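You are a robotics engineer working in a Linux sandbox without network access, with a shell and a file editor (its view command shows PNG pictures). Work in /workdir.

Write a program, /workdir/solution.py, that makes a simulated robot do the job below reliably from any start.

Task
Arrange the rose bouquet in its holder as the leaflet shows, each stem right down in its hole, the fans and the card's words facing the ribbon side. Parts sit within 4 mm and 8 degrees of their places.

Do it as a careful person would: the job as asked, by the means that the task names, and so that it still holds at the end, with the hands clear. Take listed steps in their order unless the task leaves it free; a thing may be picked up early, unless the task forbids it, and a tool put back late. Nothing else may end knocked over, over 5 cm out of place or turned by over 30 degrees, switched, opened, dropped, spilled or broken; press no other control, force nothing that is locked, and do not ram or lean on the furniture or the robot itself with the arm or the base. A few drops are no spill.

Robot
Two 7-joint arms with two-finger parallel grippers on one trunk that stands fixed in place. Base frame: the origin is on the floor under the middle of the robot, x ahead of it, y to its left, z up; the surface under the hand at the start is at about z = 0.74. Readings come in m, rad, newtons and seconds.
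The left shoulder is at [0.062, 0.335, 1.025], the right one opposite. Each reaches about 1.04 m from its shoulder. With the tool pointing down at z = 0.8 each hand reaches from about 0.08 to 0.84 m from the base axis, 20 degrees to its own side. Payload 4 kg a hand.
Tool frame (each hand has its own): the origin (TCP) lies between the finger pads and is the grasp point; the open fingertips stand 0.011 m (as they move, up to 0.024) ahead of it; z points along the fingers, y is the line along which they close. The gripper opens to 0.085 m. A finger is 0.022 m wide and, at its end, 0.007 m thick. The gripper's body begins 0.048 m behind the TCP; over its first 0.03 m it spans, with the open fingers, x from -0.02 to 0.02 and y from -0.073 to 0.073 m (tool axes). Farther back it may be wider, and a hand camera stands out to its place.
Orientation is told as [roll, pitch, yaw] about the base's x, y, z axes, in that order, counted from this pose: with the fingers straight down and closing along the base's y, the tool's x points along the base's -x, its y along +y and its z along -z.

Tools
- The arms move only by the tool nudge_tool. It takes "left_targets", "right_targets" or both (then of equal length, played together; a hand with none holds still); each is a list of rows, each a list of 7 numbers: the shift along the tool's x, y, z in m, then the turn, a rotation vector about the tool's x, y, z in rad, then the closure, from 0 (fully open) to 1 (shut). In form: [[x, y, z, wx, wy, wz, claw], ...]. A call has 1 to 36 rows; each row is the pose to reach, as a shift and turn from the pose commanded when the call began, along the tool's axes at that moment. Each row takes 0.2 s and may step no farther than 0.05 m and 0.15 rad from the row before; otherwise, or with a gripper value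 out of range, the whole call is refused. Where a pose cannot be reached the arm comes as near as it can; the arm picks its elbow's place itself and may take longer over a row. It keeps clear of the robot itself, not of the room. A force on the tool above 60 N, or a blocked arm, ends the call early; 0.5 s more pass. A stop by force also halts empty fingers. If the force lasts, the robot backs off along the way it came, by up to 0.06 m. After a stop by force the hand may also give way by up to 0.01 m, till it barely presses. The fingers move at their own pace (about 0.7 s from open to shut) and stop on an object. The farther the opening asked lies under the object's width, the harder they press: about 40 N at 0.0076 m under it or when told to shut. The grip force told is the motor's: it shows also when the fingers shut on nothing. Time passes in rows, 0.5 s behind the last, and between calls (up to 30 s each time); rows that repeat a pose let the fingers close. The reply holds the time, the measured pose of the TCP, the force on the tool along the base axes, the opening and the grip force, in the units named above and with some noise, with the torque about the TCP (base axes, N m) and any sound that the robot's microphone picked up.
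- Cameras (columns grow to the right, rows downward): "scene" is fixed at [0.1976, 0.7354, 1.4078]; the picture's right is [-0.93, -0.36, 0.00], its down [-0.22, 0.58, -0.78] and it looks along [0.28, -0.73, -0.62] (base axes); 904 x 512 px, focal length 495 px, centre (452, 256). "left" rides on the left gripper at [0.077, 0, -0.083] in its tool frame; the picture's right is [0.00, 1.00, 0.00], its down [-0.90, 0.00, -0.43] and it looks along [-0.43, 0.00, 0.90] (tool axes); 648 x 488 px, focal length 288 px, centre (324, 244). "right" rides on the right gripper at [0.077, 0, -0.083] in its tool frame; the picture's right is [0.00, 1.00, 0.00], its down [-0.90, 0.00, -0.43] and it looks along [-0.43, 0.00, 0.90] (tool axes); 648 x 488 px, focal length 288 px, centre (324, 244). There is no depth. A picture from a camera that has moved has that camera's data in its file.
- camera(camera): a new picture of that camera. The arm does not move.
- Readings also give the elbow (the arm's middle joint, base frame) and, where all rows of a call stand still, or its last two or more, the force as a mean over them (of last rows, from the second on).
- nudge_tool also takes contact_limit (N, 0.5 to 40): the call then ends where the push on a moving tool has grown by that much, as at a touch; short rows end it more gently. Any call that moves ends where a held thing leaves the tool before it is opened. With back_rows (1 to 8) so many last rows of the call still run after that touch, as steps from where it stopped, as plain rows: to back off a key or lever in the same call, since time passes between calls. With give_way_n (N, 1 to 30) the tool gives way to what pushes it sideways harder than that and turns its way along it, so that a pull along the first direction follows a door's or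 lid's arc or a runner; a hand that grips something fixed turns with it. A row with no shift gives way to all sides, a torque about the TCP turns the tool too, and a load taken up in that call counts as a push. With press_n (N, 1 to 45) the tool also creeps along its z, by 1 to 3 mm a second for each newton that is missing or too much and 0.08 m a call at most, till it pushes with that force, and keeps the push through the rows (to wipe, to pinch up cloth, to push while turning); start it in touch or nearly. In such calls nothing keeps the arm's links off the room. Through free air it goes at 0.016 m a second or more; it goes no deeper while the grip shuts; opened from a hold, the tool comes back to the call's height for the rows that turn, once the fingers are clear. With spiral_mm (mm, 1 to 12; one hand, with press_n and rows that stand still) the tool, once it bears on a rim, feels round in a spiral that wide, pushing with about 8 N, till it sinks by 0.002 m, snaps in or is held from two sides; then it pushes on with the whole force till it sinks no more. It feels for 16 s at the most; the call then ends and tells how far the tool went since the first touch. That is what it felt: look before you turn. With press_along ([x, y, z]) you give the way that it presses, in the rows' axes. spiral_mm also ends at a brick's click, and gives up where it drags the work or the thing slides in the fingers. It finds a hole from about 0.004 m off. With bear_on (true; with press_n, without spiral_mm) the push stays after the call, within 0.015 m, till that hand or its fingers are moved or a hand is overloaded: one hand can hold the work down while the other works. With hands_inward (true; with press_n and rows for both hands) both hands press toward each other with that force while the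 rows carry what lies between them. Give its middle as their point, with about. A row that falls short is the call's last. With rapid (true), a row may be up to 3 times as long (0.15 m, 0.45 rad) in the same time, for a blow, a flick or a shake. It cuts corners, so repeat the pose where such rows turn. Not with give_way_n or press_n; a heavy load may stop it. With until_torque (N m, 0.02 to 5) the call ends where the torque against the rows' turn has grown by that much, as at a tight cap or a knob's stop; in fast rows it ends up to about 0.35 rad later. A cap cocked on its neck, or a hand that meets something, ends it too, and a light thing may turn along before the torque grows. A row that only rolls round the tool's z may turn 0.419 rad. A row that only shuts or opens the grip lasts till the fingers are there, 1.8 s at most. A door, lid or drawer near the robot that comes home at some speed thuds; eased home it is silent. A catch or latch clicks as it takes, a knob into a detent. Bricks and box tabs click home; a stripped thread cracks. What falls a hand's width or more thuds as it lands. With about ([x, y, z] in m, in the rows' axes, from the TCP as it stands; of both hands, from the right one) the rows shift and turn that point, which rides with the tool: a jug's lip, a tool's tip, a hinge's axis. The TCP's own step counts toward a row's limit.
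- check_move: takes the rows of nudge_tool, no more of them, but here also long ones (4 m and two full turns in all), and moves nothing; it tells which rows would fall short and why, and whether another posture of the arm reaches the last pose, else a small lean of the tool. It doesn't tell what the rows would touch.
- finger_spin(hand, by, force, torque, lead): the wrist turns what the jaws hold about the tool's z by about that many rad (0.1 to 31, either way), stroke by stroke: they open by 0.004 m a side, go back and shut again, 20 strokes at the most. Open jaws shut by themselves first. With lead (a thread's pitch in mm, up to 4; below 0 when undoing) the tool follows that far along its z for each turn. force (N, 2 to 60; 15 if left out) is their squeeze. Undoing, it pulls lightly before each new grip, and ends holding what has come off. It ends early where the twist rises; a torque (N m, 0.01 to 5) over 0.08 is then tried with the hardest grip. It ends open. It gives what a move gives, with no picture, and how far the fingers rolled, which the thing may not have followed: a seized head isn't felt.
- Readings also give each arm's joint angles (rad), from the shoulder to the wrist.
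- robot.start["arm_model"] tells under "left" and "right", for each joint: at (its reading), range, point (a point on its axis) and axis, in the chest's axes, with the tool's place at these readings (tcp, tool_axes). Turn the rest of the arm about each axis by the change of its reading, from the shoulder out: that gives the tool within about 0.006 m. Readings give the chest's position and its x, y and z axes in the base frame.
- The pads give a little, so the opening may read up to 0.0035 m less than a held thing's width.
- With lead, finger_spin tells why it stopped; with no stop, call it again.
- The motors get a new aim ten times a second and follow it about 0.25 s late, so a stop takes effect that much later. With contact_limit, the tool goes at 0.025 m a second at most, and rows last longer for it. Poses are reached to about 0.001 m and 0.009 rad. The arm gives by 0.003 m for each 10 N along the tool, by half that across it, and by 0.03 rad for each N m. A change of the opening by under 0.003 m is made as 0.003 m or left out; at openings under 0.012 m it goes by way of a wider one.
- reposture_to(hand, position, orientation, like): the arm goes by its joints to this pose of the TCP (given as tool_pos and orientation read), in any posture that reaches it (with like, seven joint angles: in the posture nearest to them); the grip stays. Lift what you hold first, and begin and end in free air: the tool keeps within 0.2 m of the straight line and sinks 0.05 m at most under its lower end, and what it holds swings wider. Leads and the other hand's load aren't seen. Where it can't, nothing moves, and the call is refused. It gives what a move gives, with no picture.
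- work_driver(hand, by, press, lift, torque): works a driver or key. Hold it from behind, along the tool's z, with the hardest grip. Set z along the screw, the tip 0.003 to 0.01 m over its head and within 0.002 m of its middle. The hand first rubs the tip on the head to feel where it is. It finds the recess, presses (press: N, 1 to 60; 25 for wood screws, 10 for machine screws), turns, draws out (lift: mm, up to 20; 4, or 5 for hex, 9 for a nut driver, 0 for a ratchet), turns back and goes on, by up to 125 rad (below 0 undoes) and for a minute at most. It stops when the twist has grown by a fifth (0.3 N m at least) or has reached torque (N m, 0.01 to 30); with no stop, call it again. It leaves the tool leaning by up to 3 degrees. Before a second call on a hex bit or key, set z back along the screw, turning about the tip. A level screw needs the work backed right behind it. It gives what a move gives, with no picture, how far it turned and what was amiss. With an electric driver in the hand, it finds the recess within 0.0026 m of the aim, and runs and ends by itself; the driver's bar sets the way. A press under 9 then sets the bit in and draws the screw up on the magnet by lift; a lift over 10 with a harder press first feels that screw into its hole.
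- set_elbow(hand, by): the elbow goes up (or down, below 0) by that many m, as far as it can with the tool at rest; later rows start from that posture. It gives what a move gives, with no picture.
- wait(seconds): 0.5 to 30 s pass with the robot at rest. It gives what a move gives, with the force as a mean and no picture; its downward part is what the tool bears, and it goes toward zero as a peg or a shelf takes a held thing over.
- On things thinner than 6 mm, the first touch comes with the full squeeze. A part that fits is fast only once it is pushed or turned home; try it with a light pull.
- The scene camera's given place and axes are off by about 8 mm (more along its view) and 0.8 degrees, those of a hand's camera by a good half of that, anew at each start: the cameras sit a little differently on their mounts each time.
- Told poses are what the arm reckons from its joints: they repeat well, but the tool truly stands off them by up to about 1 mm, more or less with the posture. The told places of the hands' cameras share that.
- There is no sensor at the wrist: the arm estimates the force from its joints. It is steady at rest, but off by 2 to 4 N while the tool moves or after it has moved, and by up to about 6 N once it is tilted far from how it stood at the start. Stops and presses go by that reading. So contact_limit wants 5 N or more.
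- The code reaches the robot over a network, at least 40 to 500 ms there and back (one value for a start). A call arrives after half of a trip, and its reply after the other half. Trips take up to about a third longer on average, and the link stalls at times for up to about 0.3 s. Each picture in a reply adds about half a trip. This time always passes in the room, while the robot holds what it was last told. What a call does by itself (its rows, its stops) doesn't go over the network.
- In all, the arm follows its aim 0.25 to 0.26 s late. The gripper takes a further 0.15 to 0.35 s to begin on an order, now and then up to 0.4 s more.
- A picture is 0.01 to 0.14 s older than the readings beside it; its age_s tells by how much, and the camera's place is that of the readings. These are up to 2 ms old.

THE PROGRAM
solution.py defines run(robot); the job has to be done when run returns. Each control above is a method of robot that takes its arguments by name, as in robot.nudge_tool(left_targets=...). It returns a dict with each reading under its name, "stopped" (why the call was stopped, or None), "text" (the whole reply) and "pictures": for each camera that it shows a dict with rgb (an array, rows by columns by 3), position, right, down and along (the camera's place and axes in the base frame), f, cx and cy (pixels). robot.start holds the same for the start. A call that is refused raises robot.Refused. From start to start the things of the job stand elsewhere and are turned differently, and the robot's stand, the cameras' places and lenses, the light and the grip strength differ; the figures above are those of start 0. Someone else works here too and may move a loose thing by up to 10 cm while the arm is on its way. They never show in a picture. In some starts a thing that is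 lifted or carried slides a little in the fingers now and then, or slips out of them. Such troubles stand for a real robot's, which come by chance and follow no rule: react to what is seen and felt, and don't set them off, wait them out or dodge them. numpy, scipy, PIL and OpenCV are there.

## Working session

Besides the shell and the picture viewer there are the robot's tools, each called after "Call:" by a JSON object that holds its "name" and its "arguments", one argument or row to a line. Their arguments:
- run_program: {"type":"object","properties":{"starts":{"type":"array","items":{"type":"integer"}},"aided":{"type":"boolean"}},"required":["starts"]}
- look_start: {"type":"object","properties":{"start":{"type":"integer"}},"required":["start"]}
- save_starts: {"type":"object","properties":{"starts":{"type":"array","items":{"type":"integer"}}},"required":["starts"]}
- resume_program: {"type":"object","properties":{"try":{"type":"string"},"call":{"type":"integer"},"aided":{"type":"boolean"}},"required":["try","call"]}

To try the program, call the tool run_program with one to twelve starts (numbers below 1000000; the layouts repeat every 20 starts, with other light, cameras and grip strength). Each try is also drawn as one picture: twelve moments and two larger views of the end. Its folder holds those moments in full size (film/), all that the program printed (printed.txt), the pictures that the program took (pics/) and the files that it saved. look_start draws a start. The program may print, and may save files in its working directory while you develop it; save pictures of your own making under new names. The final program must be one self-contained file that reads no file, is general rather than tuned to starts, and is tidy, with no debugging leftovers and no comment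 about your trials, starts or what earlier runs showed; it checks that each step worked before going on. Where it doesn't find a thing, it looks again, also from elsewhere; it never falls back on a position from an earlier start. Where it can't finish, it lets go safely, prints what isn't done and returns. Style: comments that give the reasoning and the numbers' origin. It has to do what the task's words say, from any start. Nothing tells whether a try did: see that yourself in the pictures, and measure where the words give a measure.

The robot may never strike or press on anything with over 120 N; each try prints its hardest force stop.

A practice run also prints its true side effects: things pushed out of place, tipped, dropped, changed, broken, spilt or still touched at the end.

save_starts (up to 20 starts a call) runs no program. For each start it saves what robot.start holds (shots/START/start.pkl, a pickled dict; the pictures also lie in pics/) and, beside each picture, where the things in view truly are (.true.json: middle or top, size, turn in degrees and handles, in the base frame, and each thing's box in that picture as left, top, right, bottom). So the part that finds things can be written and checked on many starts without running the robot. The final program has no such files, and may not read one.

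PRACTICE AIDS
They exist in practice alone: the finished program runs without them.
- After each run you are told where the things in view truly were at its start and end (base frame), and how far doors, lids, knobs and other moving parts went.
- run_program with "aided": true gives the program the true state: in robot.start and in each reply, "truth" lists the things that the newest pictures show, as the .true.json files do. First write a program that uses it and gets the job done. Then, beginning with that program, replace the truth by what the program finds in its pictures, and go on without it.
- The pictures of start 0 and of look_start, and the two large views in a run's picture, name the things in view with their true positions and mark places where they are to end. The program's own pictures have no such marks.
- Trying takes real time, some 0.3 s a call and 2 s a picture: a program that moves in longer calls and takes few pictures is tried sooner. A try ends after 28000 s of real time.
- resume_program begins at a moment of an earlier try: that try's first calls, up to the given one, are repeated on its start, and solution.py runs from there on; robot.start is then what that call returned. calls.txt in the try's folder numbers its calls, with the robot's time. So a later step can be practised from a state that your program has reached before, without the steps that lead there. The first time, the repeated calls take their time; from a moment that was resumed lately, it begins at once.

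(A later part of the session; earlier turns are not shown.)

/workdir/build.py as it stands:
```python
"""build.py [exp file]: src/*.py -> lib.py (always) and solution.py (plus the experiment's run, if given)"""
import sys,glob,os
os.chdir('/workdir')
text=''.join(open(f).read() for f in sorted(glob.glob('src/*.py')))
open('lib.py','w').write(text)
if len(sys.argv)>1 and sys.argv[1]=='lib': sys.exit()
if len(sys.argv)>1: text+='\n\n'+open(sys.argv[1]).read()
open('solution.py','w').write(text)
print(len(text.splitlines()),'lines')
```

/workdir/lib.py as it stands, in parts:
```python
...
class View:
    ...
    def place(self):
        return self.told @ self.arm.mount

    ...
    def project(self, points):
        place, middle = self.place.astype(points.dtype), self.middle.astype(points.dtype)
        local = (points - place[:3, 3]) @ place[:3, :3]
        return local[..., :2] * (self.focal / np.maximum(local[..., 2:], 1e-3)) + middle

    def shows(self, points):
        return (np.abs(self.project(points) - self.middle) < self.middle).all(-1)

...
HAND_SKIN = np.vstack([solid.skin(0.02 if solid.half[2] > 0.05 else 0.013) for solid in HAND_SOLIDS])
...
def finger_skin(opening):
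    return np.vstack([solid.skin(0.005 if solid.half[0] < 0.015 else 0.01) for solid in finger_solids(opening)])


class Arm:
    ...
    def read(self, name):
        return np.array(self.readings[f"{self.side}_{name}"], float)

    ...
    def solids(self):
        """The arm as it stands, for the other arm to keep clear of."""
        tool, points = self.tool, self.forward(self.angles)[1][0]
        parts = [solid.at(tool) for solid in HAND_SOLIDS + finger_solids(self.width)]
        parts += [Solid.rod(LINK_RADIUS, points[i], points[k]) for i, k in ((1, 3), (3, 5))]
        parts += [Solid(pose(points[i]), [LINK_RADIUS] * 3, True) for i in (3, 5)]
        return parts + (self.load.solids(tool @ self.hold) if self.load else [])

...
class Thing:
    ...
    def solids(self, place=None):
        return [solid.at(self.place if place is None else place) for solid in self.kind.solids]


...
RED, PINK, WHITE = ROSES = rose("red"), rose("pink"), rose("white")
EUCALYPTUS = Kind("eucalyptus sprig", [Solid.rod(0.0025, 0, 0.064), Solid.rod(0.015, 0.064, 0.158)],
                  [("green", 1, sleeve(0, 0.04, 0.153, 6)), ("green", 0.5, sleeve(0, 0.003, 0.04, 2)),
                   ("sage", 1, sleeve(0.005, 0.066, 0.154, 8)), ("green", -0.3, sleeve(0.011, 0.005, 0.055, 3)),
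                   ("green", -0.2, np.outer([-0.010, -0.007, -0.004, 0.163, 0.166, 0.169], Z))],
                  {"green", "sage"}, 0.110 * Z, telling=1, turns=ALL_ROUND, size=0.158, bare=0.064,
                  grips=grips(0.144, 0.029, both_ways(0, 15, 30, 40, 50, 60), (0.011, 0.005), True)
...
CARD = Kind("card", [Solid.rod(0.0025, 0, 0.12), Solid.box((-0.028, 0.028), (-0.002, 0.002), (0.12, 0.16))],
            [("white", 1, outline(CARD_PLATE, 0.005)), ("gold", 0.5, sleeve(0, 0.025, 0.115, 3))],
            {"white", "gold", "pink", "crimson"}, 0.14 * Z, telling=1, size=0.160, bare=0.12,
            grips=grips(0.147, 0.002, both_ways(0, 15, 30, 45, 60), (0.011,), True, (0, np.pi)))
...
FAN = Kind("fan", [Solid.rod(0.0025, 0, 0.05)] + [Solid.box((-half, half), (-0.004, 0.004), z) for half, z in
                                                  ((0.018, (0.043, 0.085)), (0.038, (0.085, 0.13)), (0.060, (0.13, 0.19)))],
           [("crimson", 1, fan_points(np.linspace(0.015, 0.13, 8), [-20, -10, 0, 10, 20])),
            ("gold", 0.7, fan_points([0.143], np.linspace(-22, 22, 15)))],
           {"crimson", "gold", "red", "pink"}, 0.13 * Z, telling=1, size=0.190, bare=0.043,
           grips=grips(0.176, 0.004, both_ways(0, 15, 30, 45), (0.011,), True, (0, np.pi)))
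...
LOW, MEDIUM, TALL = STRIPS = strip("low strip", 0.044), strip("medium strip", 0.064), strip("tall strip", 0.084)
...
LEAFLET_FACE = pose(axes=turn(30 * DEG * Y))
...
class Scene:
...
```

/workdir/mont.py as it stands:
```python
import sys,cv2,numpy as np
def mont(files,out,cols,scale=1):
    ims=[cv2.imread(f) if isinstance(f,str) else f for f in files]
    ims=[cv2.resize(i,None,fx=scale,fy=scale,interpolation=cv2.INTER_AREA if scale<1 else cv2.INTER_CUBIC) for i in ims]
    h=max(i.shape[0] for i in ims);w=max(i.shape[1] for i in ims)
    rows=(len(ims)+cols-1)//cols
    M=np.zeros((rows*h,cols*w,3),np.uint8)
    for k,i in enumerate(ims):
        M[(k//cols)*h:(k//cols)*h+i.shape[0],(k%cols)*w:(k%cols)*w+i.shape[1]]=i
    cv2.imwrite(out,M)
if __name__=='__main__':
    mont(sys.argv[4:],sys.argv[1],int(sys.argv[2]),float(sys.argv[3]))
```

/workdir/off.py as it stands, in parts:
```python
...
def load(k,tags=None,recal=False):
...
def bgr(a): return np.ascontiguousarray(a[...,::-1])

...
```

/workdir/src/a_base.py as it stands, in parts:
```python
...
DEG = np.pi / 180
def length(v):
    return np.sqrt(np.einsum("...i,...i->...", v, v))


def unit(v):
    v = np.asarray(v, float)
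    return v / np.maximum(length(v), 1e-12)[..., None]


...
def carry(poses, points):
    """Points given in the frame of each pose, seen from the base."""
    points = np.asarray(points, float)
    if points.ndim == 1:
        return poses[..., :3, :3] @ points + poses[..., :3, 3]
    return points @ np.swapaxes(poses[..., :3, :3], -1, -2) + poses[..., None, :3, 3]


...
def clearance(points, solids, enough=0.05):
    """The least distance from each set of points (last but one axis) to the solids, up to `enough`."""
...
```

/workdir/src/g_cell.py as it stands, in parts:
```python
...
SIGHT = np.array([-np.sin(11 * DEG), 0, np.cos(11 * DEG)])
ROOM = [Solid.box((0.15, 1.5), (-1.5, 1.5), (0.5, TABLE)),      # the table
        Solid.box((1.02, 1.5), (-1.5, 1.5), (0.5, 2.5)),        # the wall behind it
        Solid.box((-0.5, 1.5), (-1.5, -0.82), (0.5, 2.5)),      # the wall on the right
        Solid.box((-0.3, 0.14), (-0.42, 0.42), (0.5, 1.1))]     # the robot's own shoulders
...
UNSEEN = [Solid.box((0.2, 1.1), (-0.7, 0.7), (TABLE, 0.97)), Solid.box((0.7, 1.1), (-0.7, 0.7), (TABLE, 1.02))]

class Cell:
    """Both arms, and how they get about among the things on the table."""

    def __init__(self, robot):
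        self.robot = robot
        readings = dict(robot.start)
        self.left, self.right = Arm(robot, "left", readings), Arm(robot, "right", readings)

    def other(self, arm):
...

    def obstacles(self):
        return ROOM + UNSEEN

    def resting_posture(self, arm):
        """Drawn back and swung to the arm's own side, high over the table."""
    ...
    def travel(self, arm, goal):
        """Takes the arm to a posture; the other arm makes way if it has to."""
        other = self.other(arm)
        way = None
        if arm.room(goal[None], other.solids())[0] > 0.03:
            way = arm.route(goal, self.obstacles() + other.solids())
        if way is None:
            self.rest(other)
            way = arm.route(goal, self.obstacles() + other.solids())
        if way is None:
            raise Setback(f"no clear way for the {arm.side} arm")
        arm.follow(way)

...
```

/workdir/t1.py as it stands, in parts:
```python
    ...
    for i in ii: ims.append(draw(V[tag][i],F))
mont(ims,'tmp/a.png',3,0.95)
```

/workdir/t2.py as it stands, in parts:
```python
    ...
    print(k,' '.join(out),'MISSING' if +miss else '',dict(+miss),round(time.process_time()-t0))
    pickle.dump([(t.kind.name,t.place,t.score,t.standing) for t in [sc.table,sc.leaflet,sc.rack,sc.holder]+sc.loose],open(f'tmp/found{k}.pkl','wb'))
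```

View /workdir/start0/pics/000_scene.png

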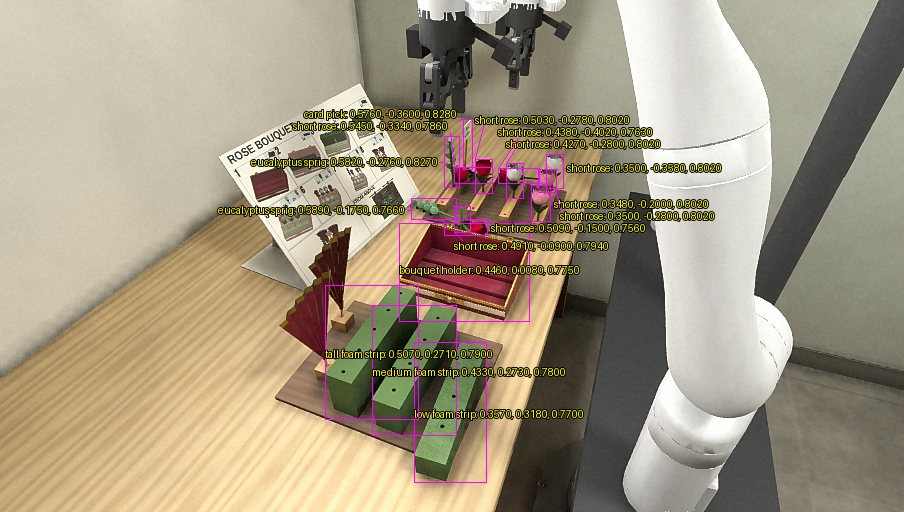

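```bash
cd /workdir; cat > t3.py <<'EOF'
from off import *
ims=[]
for k in list(range(20,30))+list(range(10,20)):
    cell,V,T=load(k)
    F=pickle.load(open(f'tmp/found{k}.pkl','rb'))
    P=F[1][1]@LEAFLET_FACE
    ys=np.linspace(0.212,-0.212,480); zs=np.linspace(0.307,0,348)
    g=np.stack([np.zeros((348,480)),*np.meshgrid(ys,zs)],-1)
    pts=carry(P,g.reshape(-1,3))
    best=None
    for tag,vs in V.items():
        for v in vs:
            u=v.project(pts[::50]); ok=v.shows(pts[::50])&~((u[:,1]>300))
            d=length(v.eye-P[:3,3]); s=ok.mean()**2*abs(unit(v.eye-carry(P,[0,0,0.15]))@P[:3,0])/d
            if best is None or s>best[0]: best=(s,v)
    v=best[1]
    im=cv2.remap(bgr(v.rgb),v.project(pts).reshape(348,480,2).astype(np.float32),None,cv2.INTER_CUBIC)
    cv2.putText(im,str(k),(5,20),0,0.7,(0,0,255),2)
    ims.append(im)
cv2.imwrite('tmp/a.png',np.vstack([np.hstack(ims[i:i+4]) for i in range(0,20,4)]))
EOF
python3 t3.py
```

```text
(no output)
```

View /workdir/tmp/a.png

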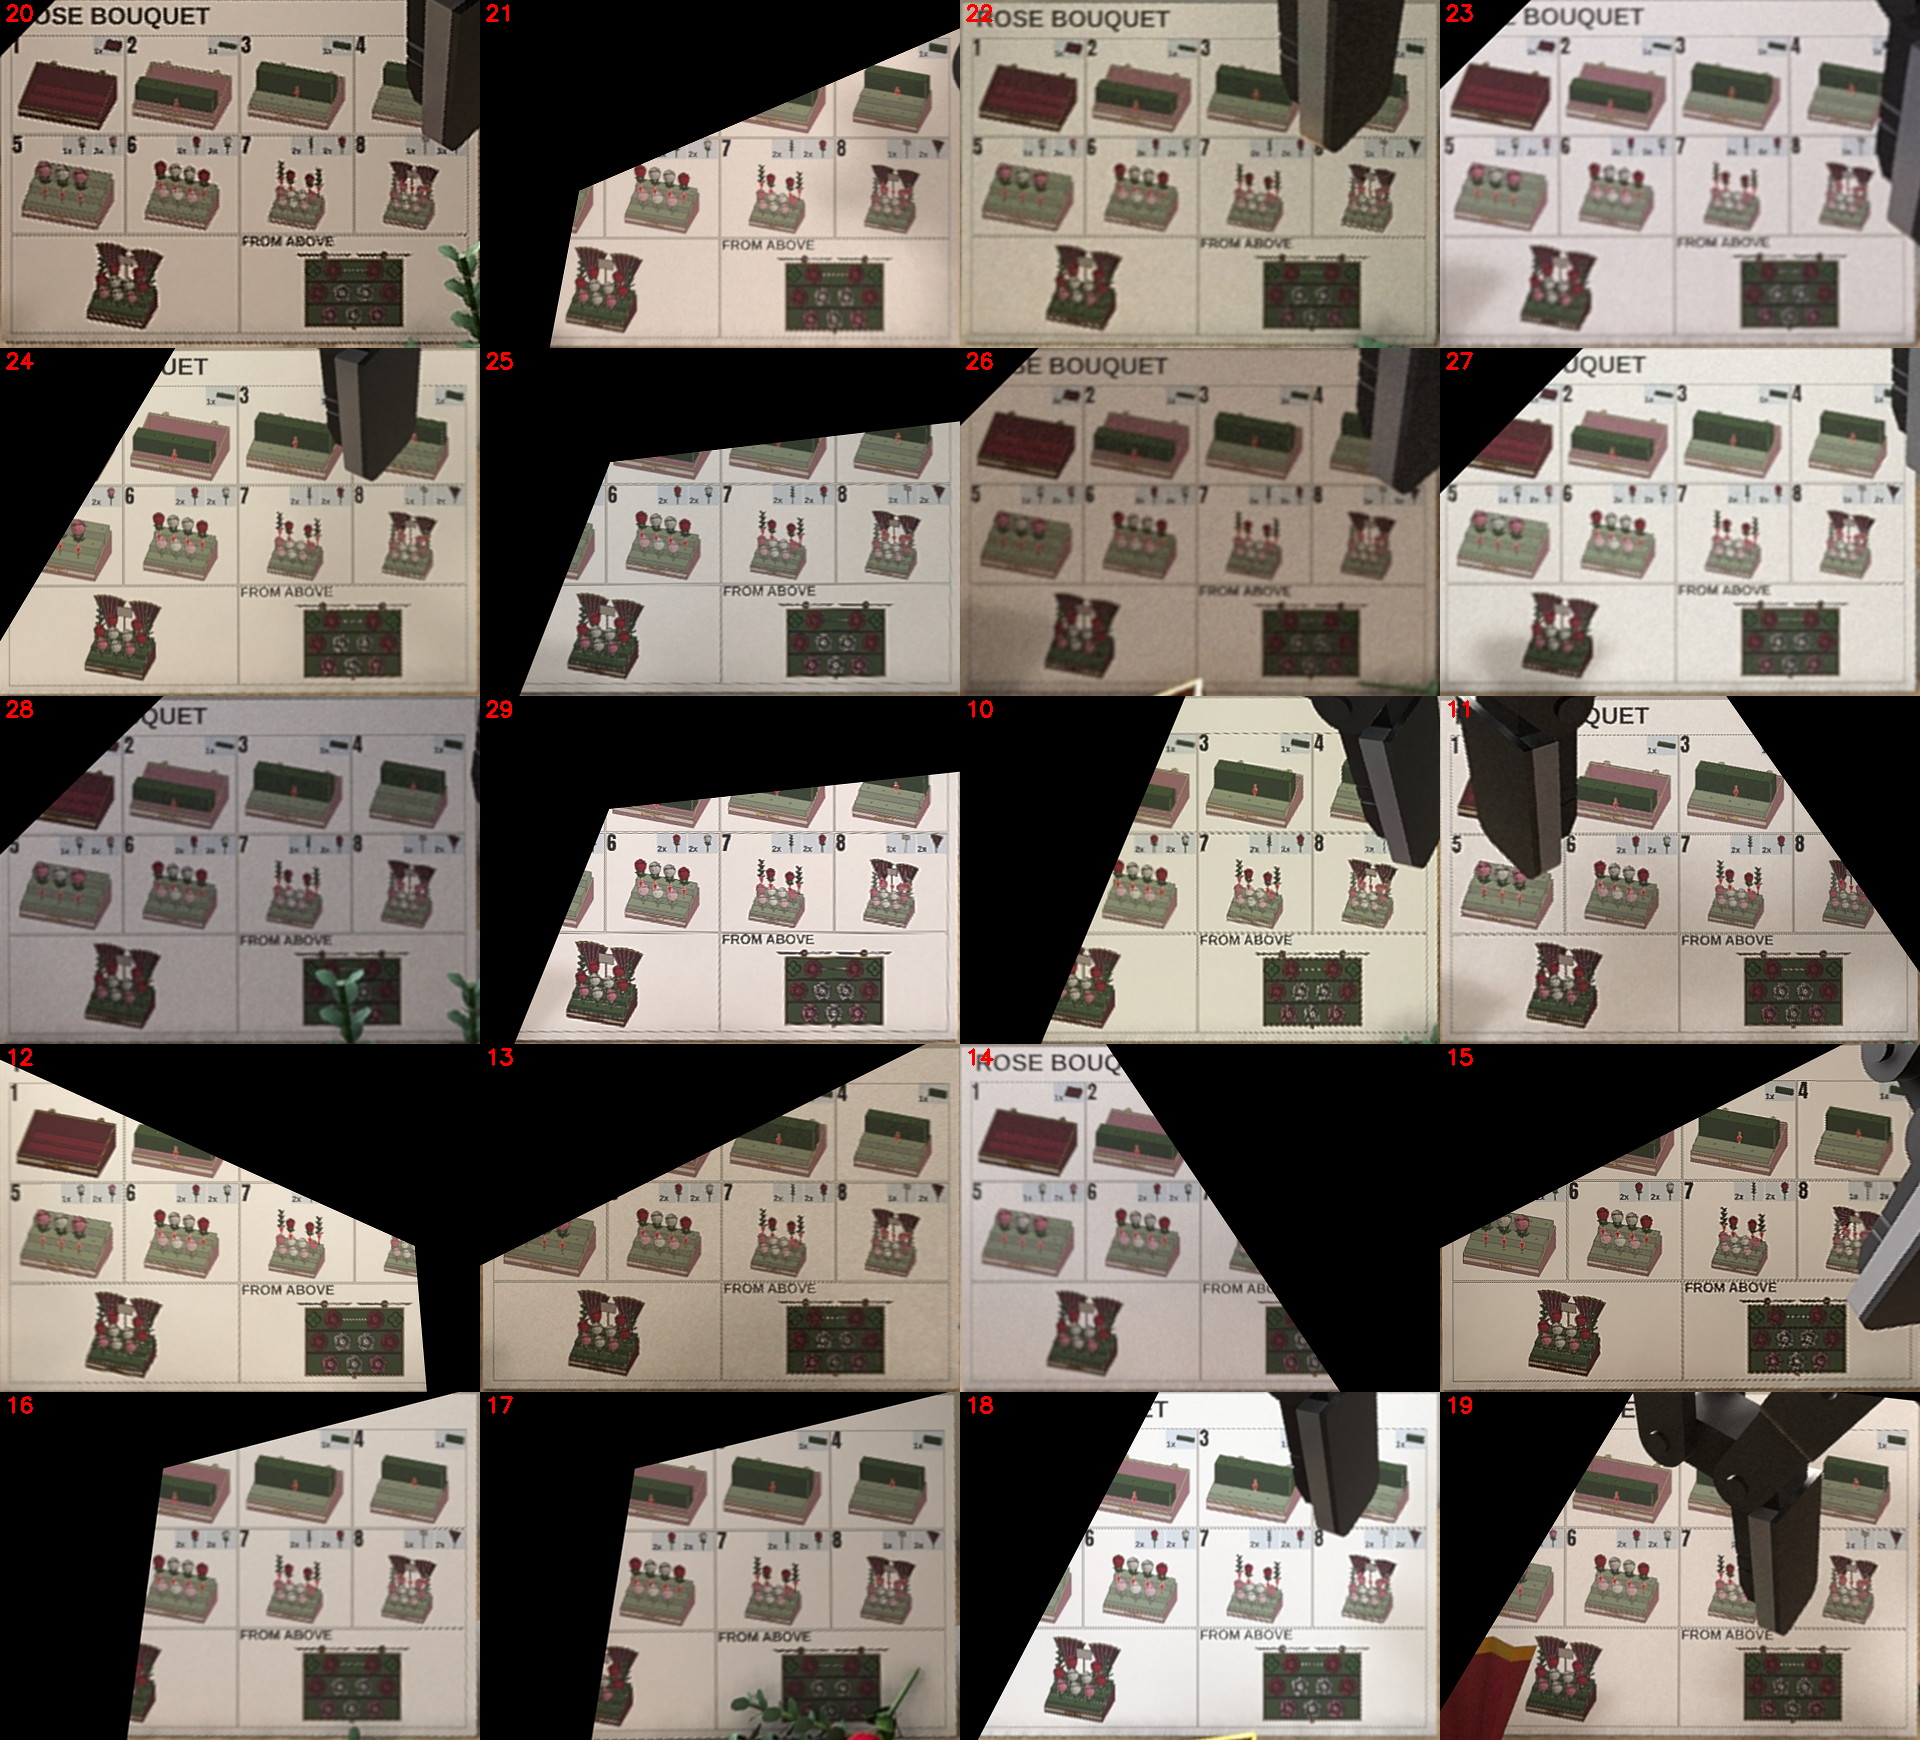

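```bash
cd /workdir
python3 - <<'EOF'
import re
s=open('src/g_cell.py').read()
a=s.index('ROOM = ['); b=s.index('class Cell')
s=s[:a].rstrip('\n')+'\n\n\n'+s[b:]
s=s.replace('''    def __init__(self, robot):
        self.robot = robot
''','''    def __init__(self, robot):
        self.robot, self.scene = robot, Scene()
''').replace('''    def obstacles(self):
        return ROOM + UNSEEN

''','').replace('self.obstacles()','self.scene.solids()')
open('src/g_cell.py','w').write(s)
EOF
cat > t4.py <<'EOF'
from off import *
print(len(HAND_SKIN),len(finger_skin(0.05)))
for kind in (RED,EUCALYPTUS,CARD,FAN,LOW):
    print(kind.name,len(kind.grips))
    for g in kind.grips:
        f=clearance(carry(g.place[None],finger_skin(g.opening)),kind.solids)[0]; c=clearance(carry(g.place[None],finger_skin(g.width)),kind.solids)[0]; h=clearance(carry(g.place[None],HAND_SKIN),kind.solids)[0]
        if f<0.004 or h<0.005 or c<-0.001: print('  slant',round(np.arctan2(-g.place[0,2],-g.place[2,2])/DEG),g.place[:3,3],g.width,g.final,'%.1f %.1f %.1f'%(f*1e3,c*1e3,h*1e3))
for k in range(10,30):
    F=pickle.load(open(f'tmp/found{k}.pkl','rb'))
    print(k,'holder',F[3][1][:2,3],round(np.arctan2(F[3][1][1,0],F[3][1][0,0])/DEG),'rack',F[2][1][:2,3],[ (n[:3],round(np.arctan2(-p[1,1],-p[0,1])/DEG)%360,*np.round(p[:2,3],2).tolist()) for n,p,s,st in F if n in('fan','card')], [round(np.arccos(p[2,2])/DEG) for n,p,s,st in F[4:] if not st and 'strip' not in n])
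EOF
python3 t4.py
```

```text
1052 552
red rose 48
  slant -110 [-0.0174  0.      0.0257] 0.0047 False 2.6 -0.1 50.0
  slant -90 [-0.0185  0.      0.032 ] 0.0047 False 4.0 0.1 49.5
  slant 90 [0.0185 0.     0.032 ] 0.0047 False 4.0 0.1 49.5
  slant 110 [0.0174 0.     0.0257] 0.0047 False 2.6 -0.1 50.0
eucalyptus sprig 44
card 18
  slant 60 [ 0.0117 -0.      0.1537] 0.002 True 6.0 -1.0 28.9
  slant 45 [ 0.0095 -0.      0.1565] 0.002 True 6.0 -1.0 30.5
  slant 30 [ 0.0067 -0.      0.1587] 0.002 True 6.0 -1.0 34.3
  slant 15 [ 0.0035 -0.      0.16  ] 0.002 True 6.0 -1.0 39.9
  slant 0 [0.     0.     0.1605] 0.002 True 6.0 -1.0 46.5
  slant -15 [-0.0035  0.      0.16  ] 0.002 True 6.0 -1.0 39.9
  slant -30 [-0.0067  0.      0.1587] 0.002 True 6.0 -1.0 34.3
  slant -45 [-0.0095  0.      0.1565] 0.002 True 6.0 -1.0 30.5
  slant -60 [-0.0117  0.      0.1537] 0.002 True 6.0 -1.0 28.9
fan 14
  slant -45 [-0.0095  0.      0.1855] 0.004 True 4.0 -2.0 13.9
  slant 45 [ 0.0095 -0.      0.1855] 0.004 True 4.0 -2.0 13.9
  slant -30 [-0.0067  0.      0.1877] 0.004 True 4.0 -2.0 27.5
  slant 30 [ 0.0067 -0.      0.1877] 0.004 True 4.0 -2.0 27.5
  slant -15 [-0.0035  0.      0.189 ] 0.004 True 4.0 -2.0 38.3
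  slant 15 [ 0.0035 -0.      0.189 ] 0.004 True 4.0 -2.0 38.3
  slant 0 [0.     0.     0.1895] 0.004 True 4.0 -2.0 45.5
  slant 0 [0.     0.     0.1895] 0.004 True 4.0 -2.0 45.5
  slant 15 [0.0035 0.     0.189 ] 0.004 True 4.0 -2.0 38.3
  slant -15 [-0.0035  0.      0.189 ] 0.004 True 4.0 -2.0 38.3
  slant 30 [0.0067 0.     0.1877] 0.004 True 4.0 -2.0 27.5
  slant -30 [-0.0067  0.      0.1877] 0.004 True 4.0 -2.0 27.5
  slant 45 [0.0095 0.     0.1855] 0.004 True 4.0 -2.0 13.9
  slant -45 [-0.0095  0.      0.1855] 0.004 True 4.0 -2.0 13.9
low strip 10
10 holder [ 0.4178 -0.0084] -82 rack [ 0.469  -0.3005] [('fan', 176, 0.55, 0.33), ('fan', 175, 0.58, 0.22), ('car', 183, 0.59, -0.37)] [92, 82, 85, 82]
11 holder [0.373  0.0903] -5 rack [ 0.4132 -0.1773] [('fan', 168, 0.53, 0.36), ('fan', 167, 0.51, 0.46), ('car', 181, 0.53, -0.26)] [93, 93, 104, 76, 87]
12 holder [0.5208 0.1173] 7 rack [ 0.5157 -0.1808] [('fan', 173, 0.64, 0.34), ('car', 182, 0.63, -0.26)] [115, 92, 83, 87, 84]
13 holder [0.4271 0.0353] -161 rack [ 0.4715 -0.3201] [('fan', 167, 0.56, 0.36), ('fan', 169, 0.59, 0.25), ('car', 178, 0.59, -0.4)] [80, 79, 80, 87]
14 holder [0.48   0.0082] -89 rack [ 0.4632 -0.2788] [('fan', 179, 0.55, 0.37), ('fan', 180, 0.59, 0.27), ('car', 179, 0.58, -0.36)] [93, 94, 85, 82, 89, 86]
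15 holder [0.5348 0.0821] -98 rack [ 0.5148 -0.2285] [('fan', 176, 0.67, 0.31), ('fan', 175, 0.63, 0.41), ('car', 181, 0.63, -0.31)] [91, 95, 100, 84, 81, 80, 82, 80, 84]
16 holder [ 0.5281 -0.0141] -89 rack [ 0.514  -0.3299] [('fan', 172, 0.6, 0.3), ('fan', 173, 0.63, 0.19), ('car', 181, 0.63, -0.41)] [94, 87, 79, 81, 80, 76]
17 holder [0.505  0.0608] -86 rack [ 0.5132 -0.2293] [('fan', 178, 0.64, 0.28), ('fan', 173, 0.6, 0.38), ('car', 181, 0.63, -0.31)] [101, 87, 87, 86, 110]
18 holder [ 0.4472 -0.0821] -180 rack [ 0.4187 -0.3853] [('fan', 181, 0.5, 0.26), ('fan', 180, 0.54, 0.16), ('car', 183, 0.54, -0.46)] [91, 92, 70, 82, 110]
19 holder [0.5392 0.0264] -81 rack [ 0.5247 -0.2667] [('fan', 178, 0.61, 0.35), ('fan', 177, 0.65, 0.24), ('car', 180, 0.64, -0.35)] [87, 90, 85, 97, 80]
20 holder [0.4459 0.0075] 178 rack [ 0.4654 -0.2796] [('fan', 179, 0.58, 0.32), ('fan', 178, 0.61, 0.22), ('car', 180, 0.58, -0.36)] [102, 77, 82, 83]
21 holder [ 0.5327 -0.0791] -110 rack [ 0.5173 -0.4056] [('fan', 166, 0.61, 0.25), ('fan', 166, 0.62, 0.14), ('car', 183, 0.64, -0.48)] [93, 95, 84, 86, 77, 83, 73, 110]
22 holder [ 0.4593 -0.0298] 116 rack [ 0.4656 -0.3293] [('fan', 183, 0.61, 0.21), ('car', 180, 0.58, -0.41)] [114, 90, 97, 81, 80, 82]
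23 holder [ 0.5436 -0.0008] -175 rack [ 0.5644 -0.2787] [('fan', 182, 0.66, 0.32), ('fan', 180, 0.7, 0.21), ('car', 182, 0.68, -0.36)] [92, 92, 82, 83, 85, 79, 83]
24 holder [ 0.3887 -0.0824] -163 rack [ 0.4145 -0.3794] [('fan', 176, 0.55, 0.16), ('fan', 174, 0.53, 0.27), ('car', 180, 0.53, -0.46)] [92, 94, 80, 81, 81, 80]
25 holder [0.495  0.1014] 7 rack [ 0.4571 -0.2185] [('fan', 173, 0.57, 0.39), ('fan', 175, 0.6, 0.28), ('car', 181, 0.57, -0.3)] [93, 82, 79, 83]
26 holder [ 0.5222 -0.0763] -162 rack [ 0.5144 -0.3793] [('fan', 172, 0.62, 0.24), ('fan', 173, 0.65, 0.14), ('car', 181, 0.63, -0.46)] [94, 89, 82, 100, 80, 83, 91]
27 holder [ 0.4548 -0.069 ] 164 rack [ 0.4729 -0.3335] [('fan', 178, 0.55, 0.24), ('fan', 179, 0.59, 0.14), ('car', 181, 0.59, -0.41)] [102, 84, 169, 104, 82, 93]
28 holder [0.4593 0.0631] 10 rack [ 0.4701 -0.2643] [('fan', 181, 0.59, 0.29), ('fan', 181, 0.55, 0.4), ('car', 186, 0.59, -0.33)] [82, 148, 83]
29 holder [0.487  0.1516] 3 rack [ 0.4638 -0.1791] [('fan', 181, 0.61, 0.35), ('fan', 181, 0.57, 0.45), ('car', 181, 0.58, -0.26)] [93, 87, 87, 85, 82, 82, 83]
```

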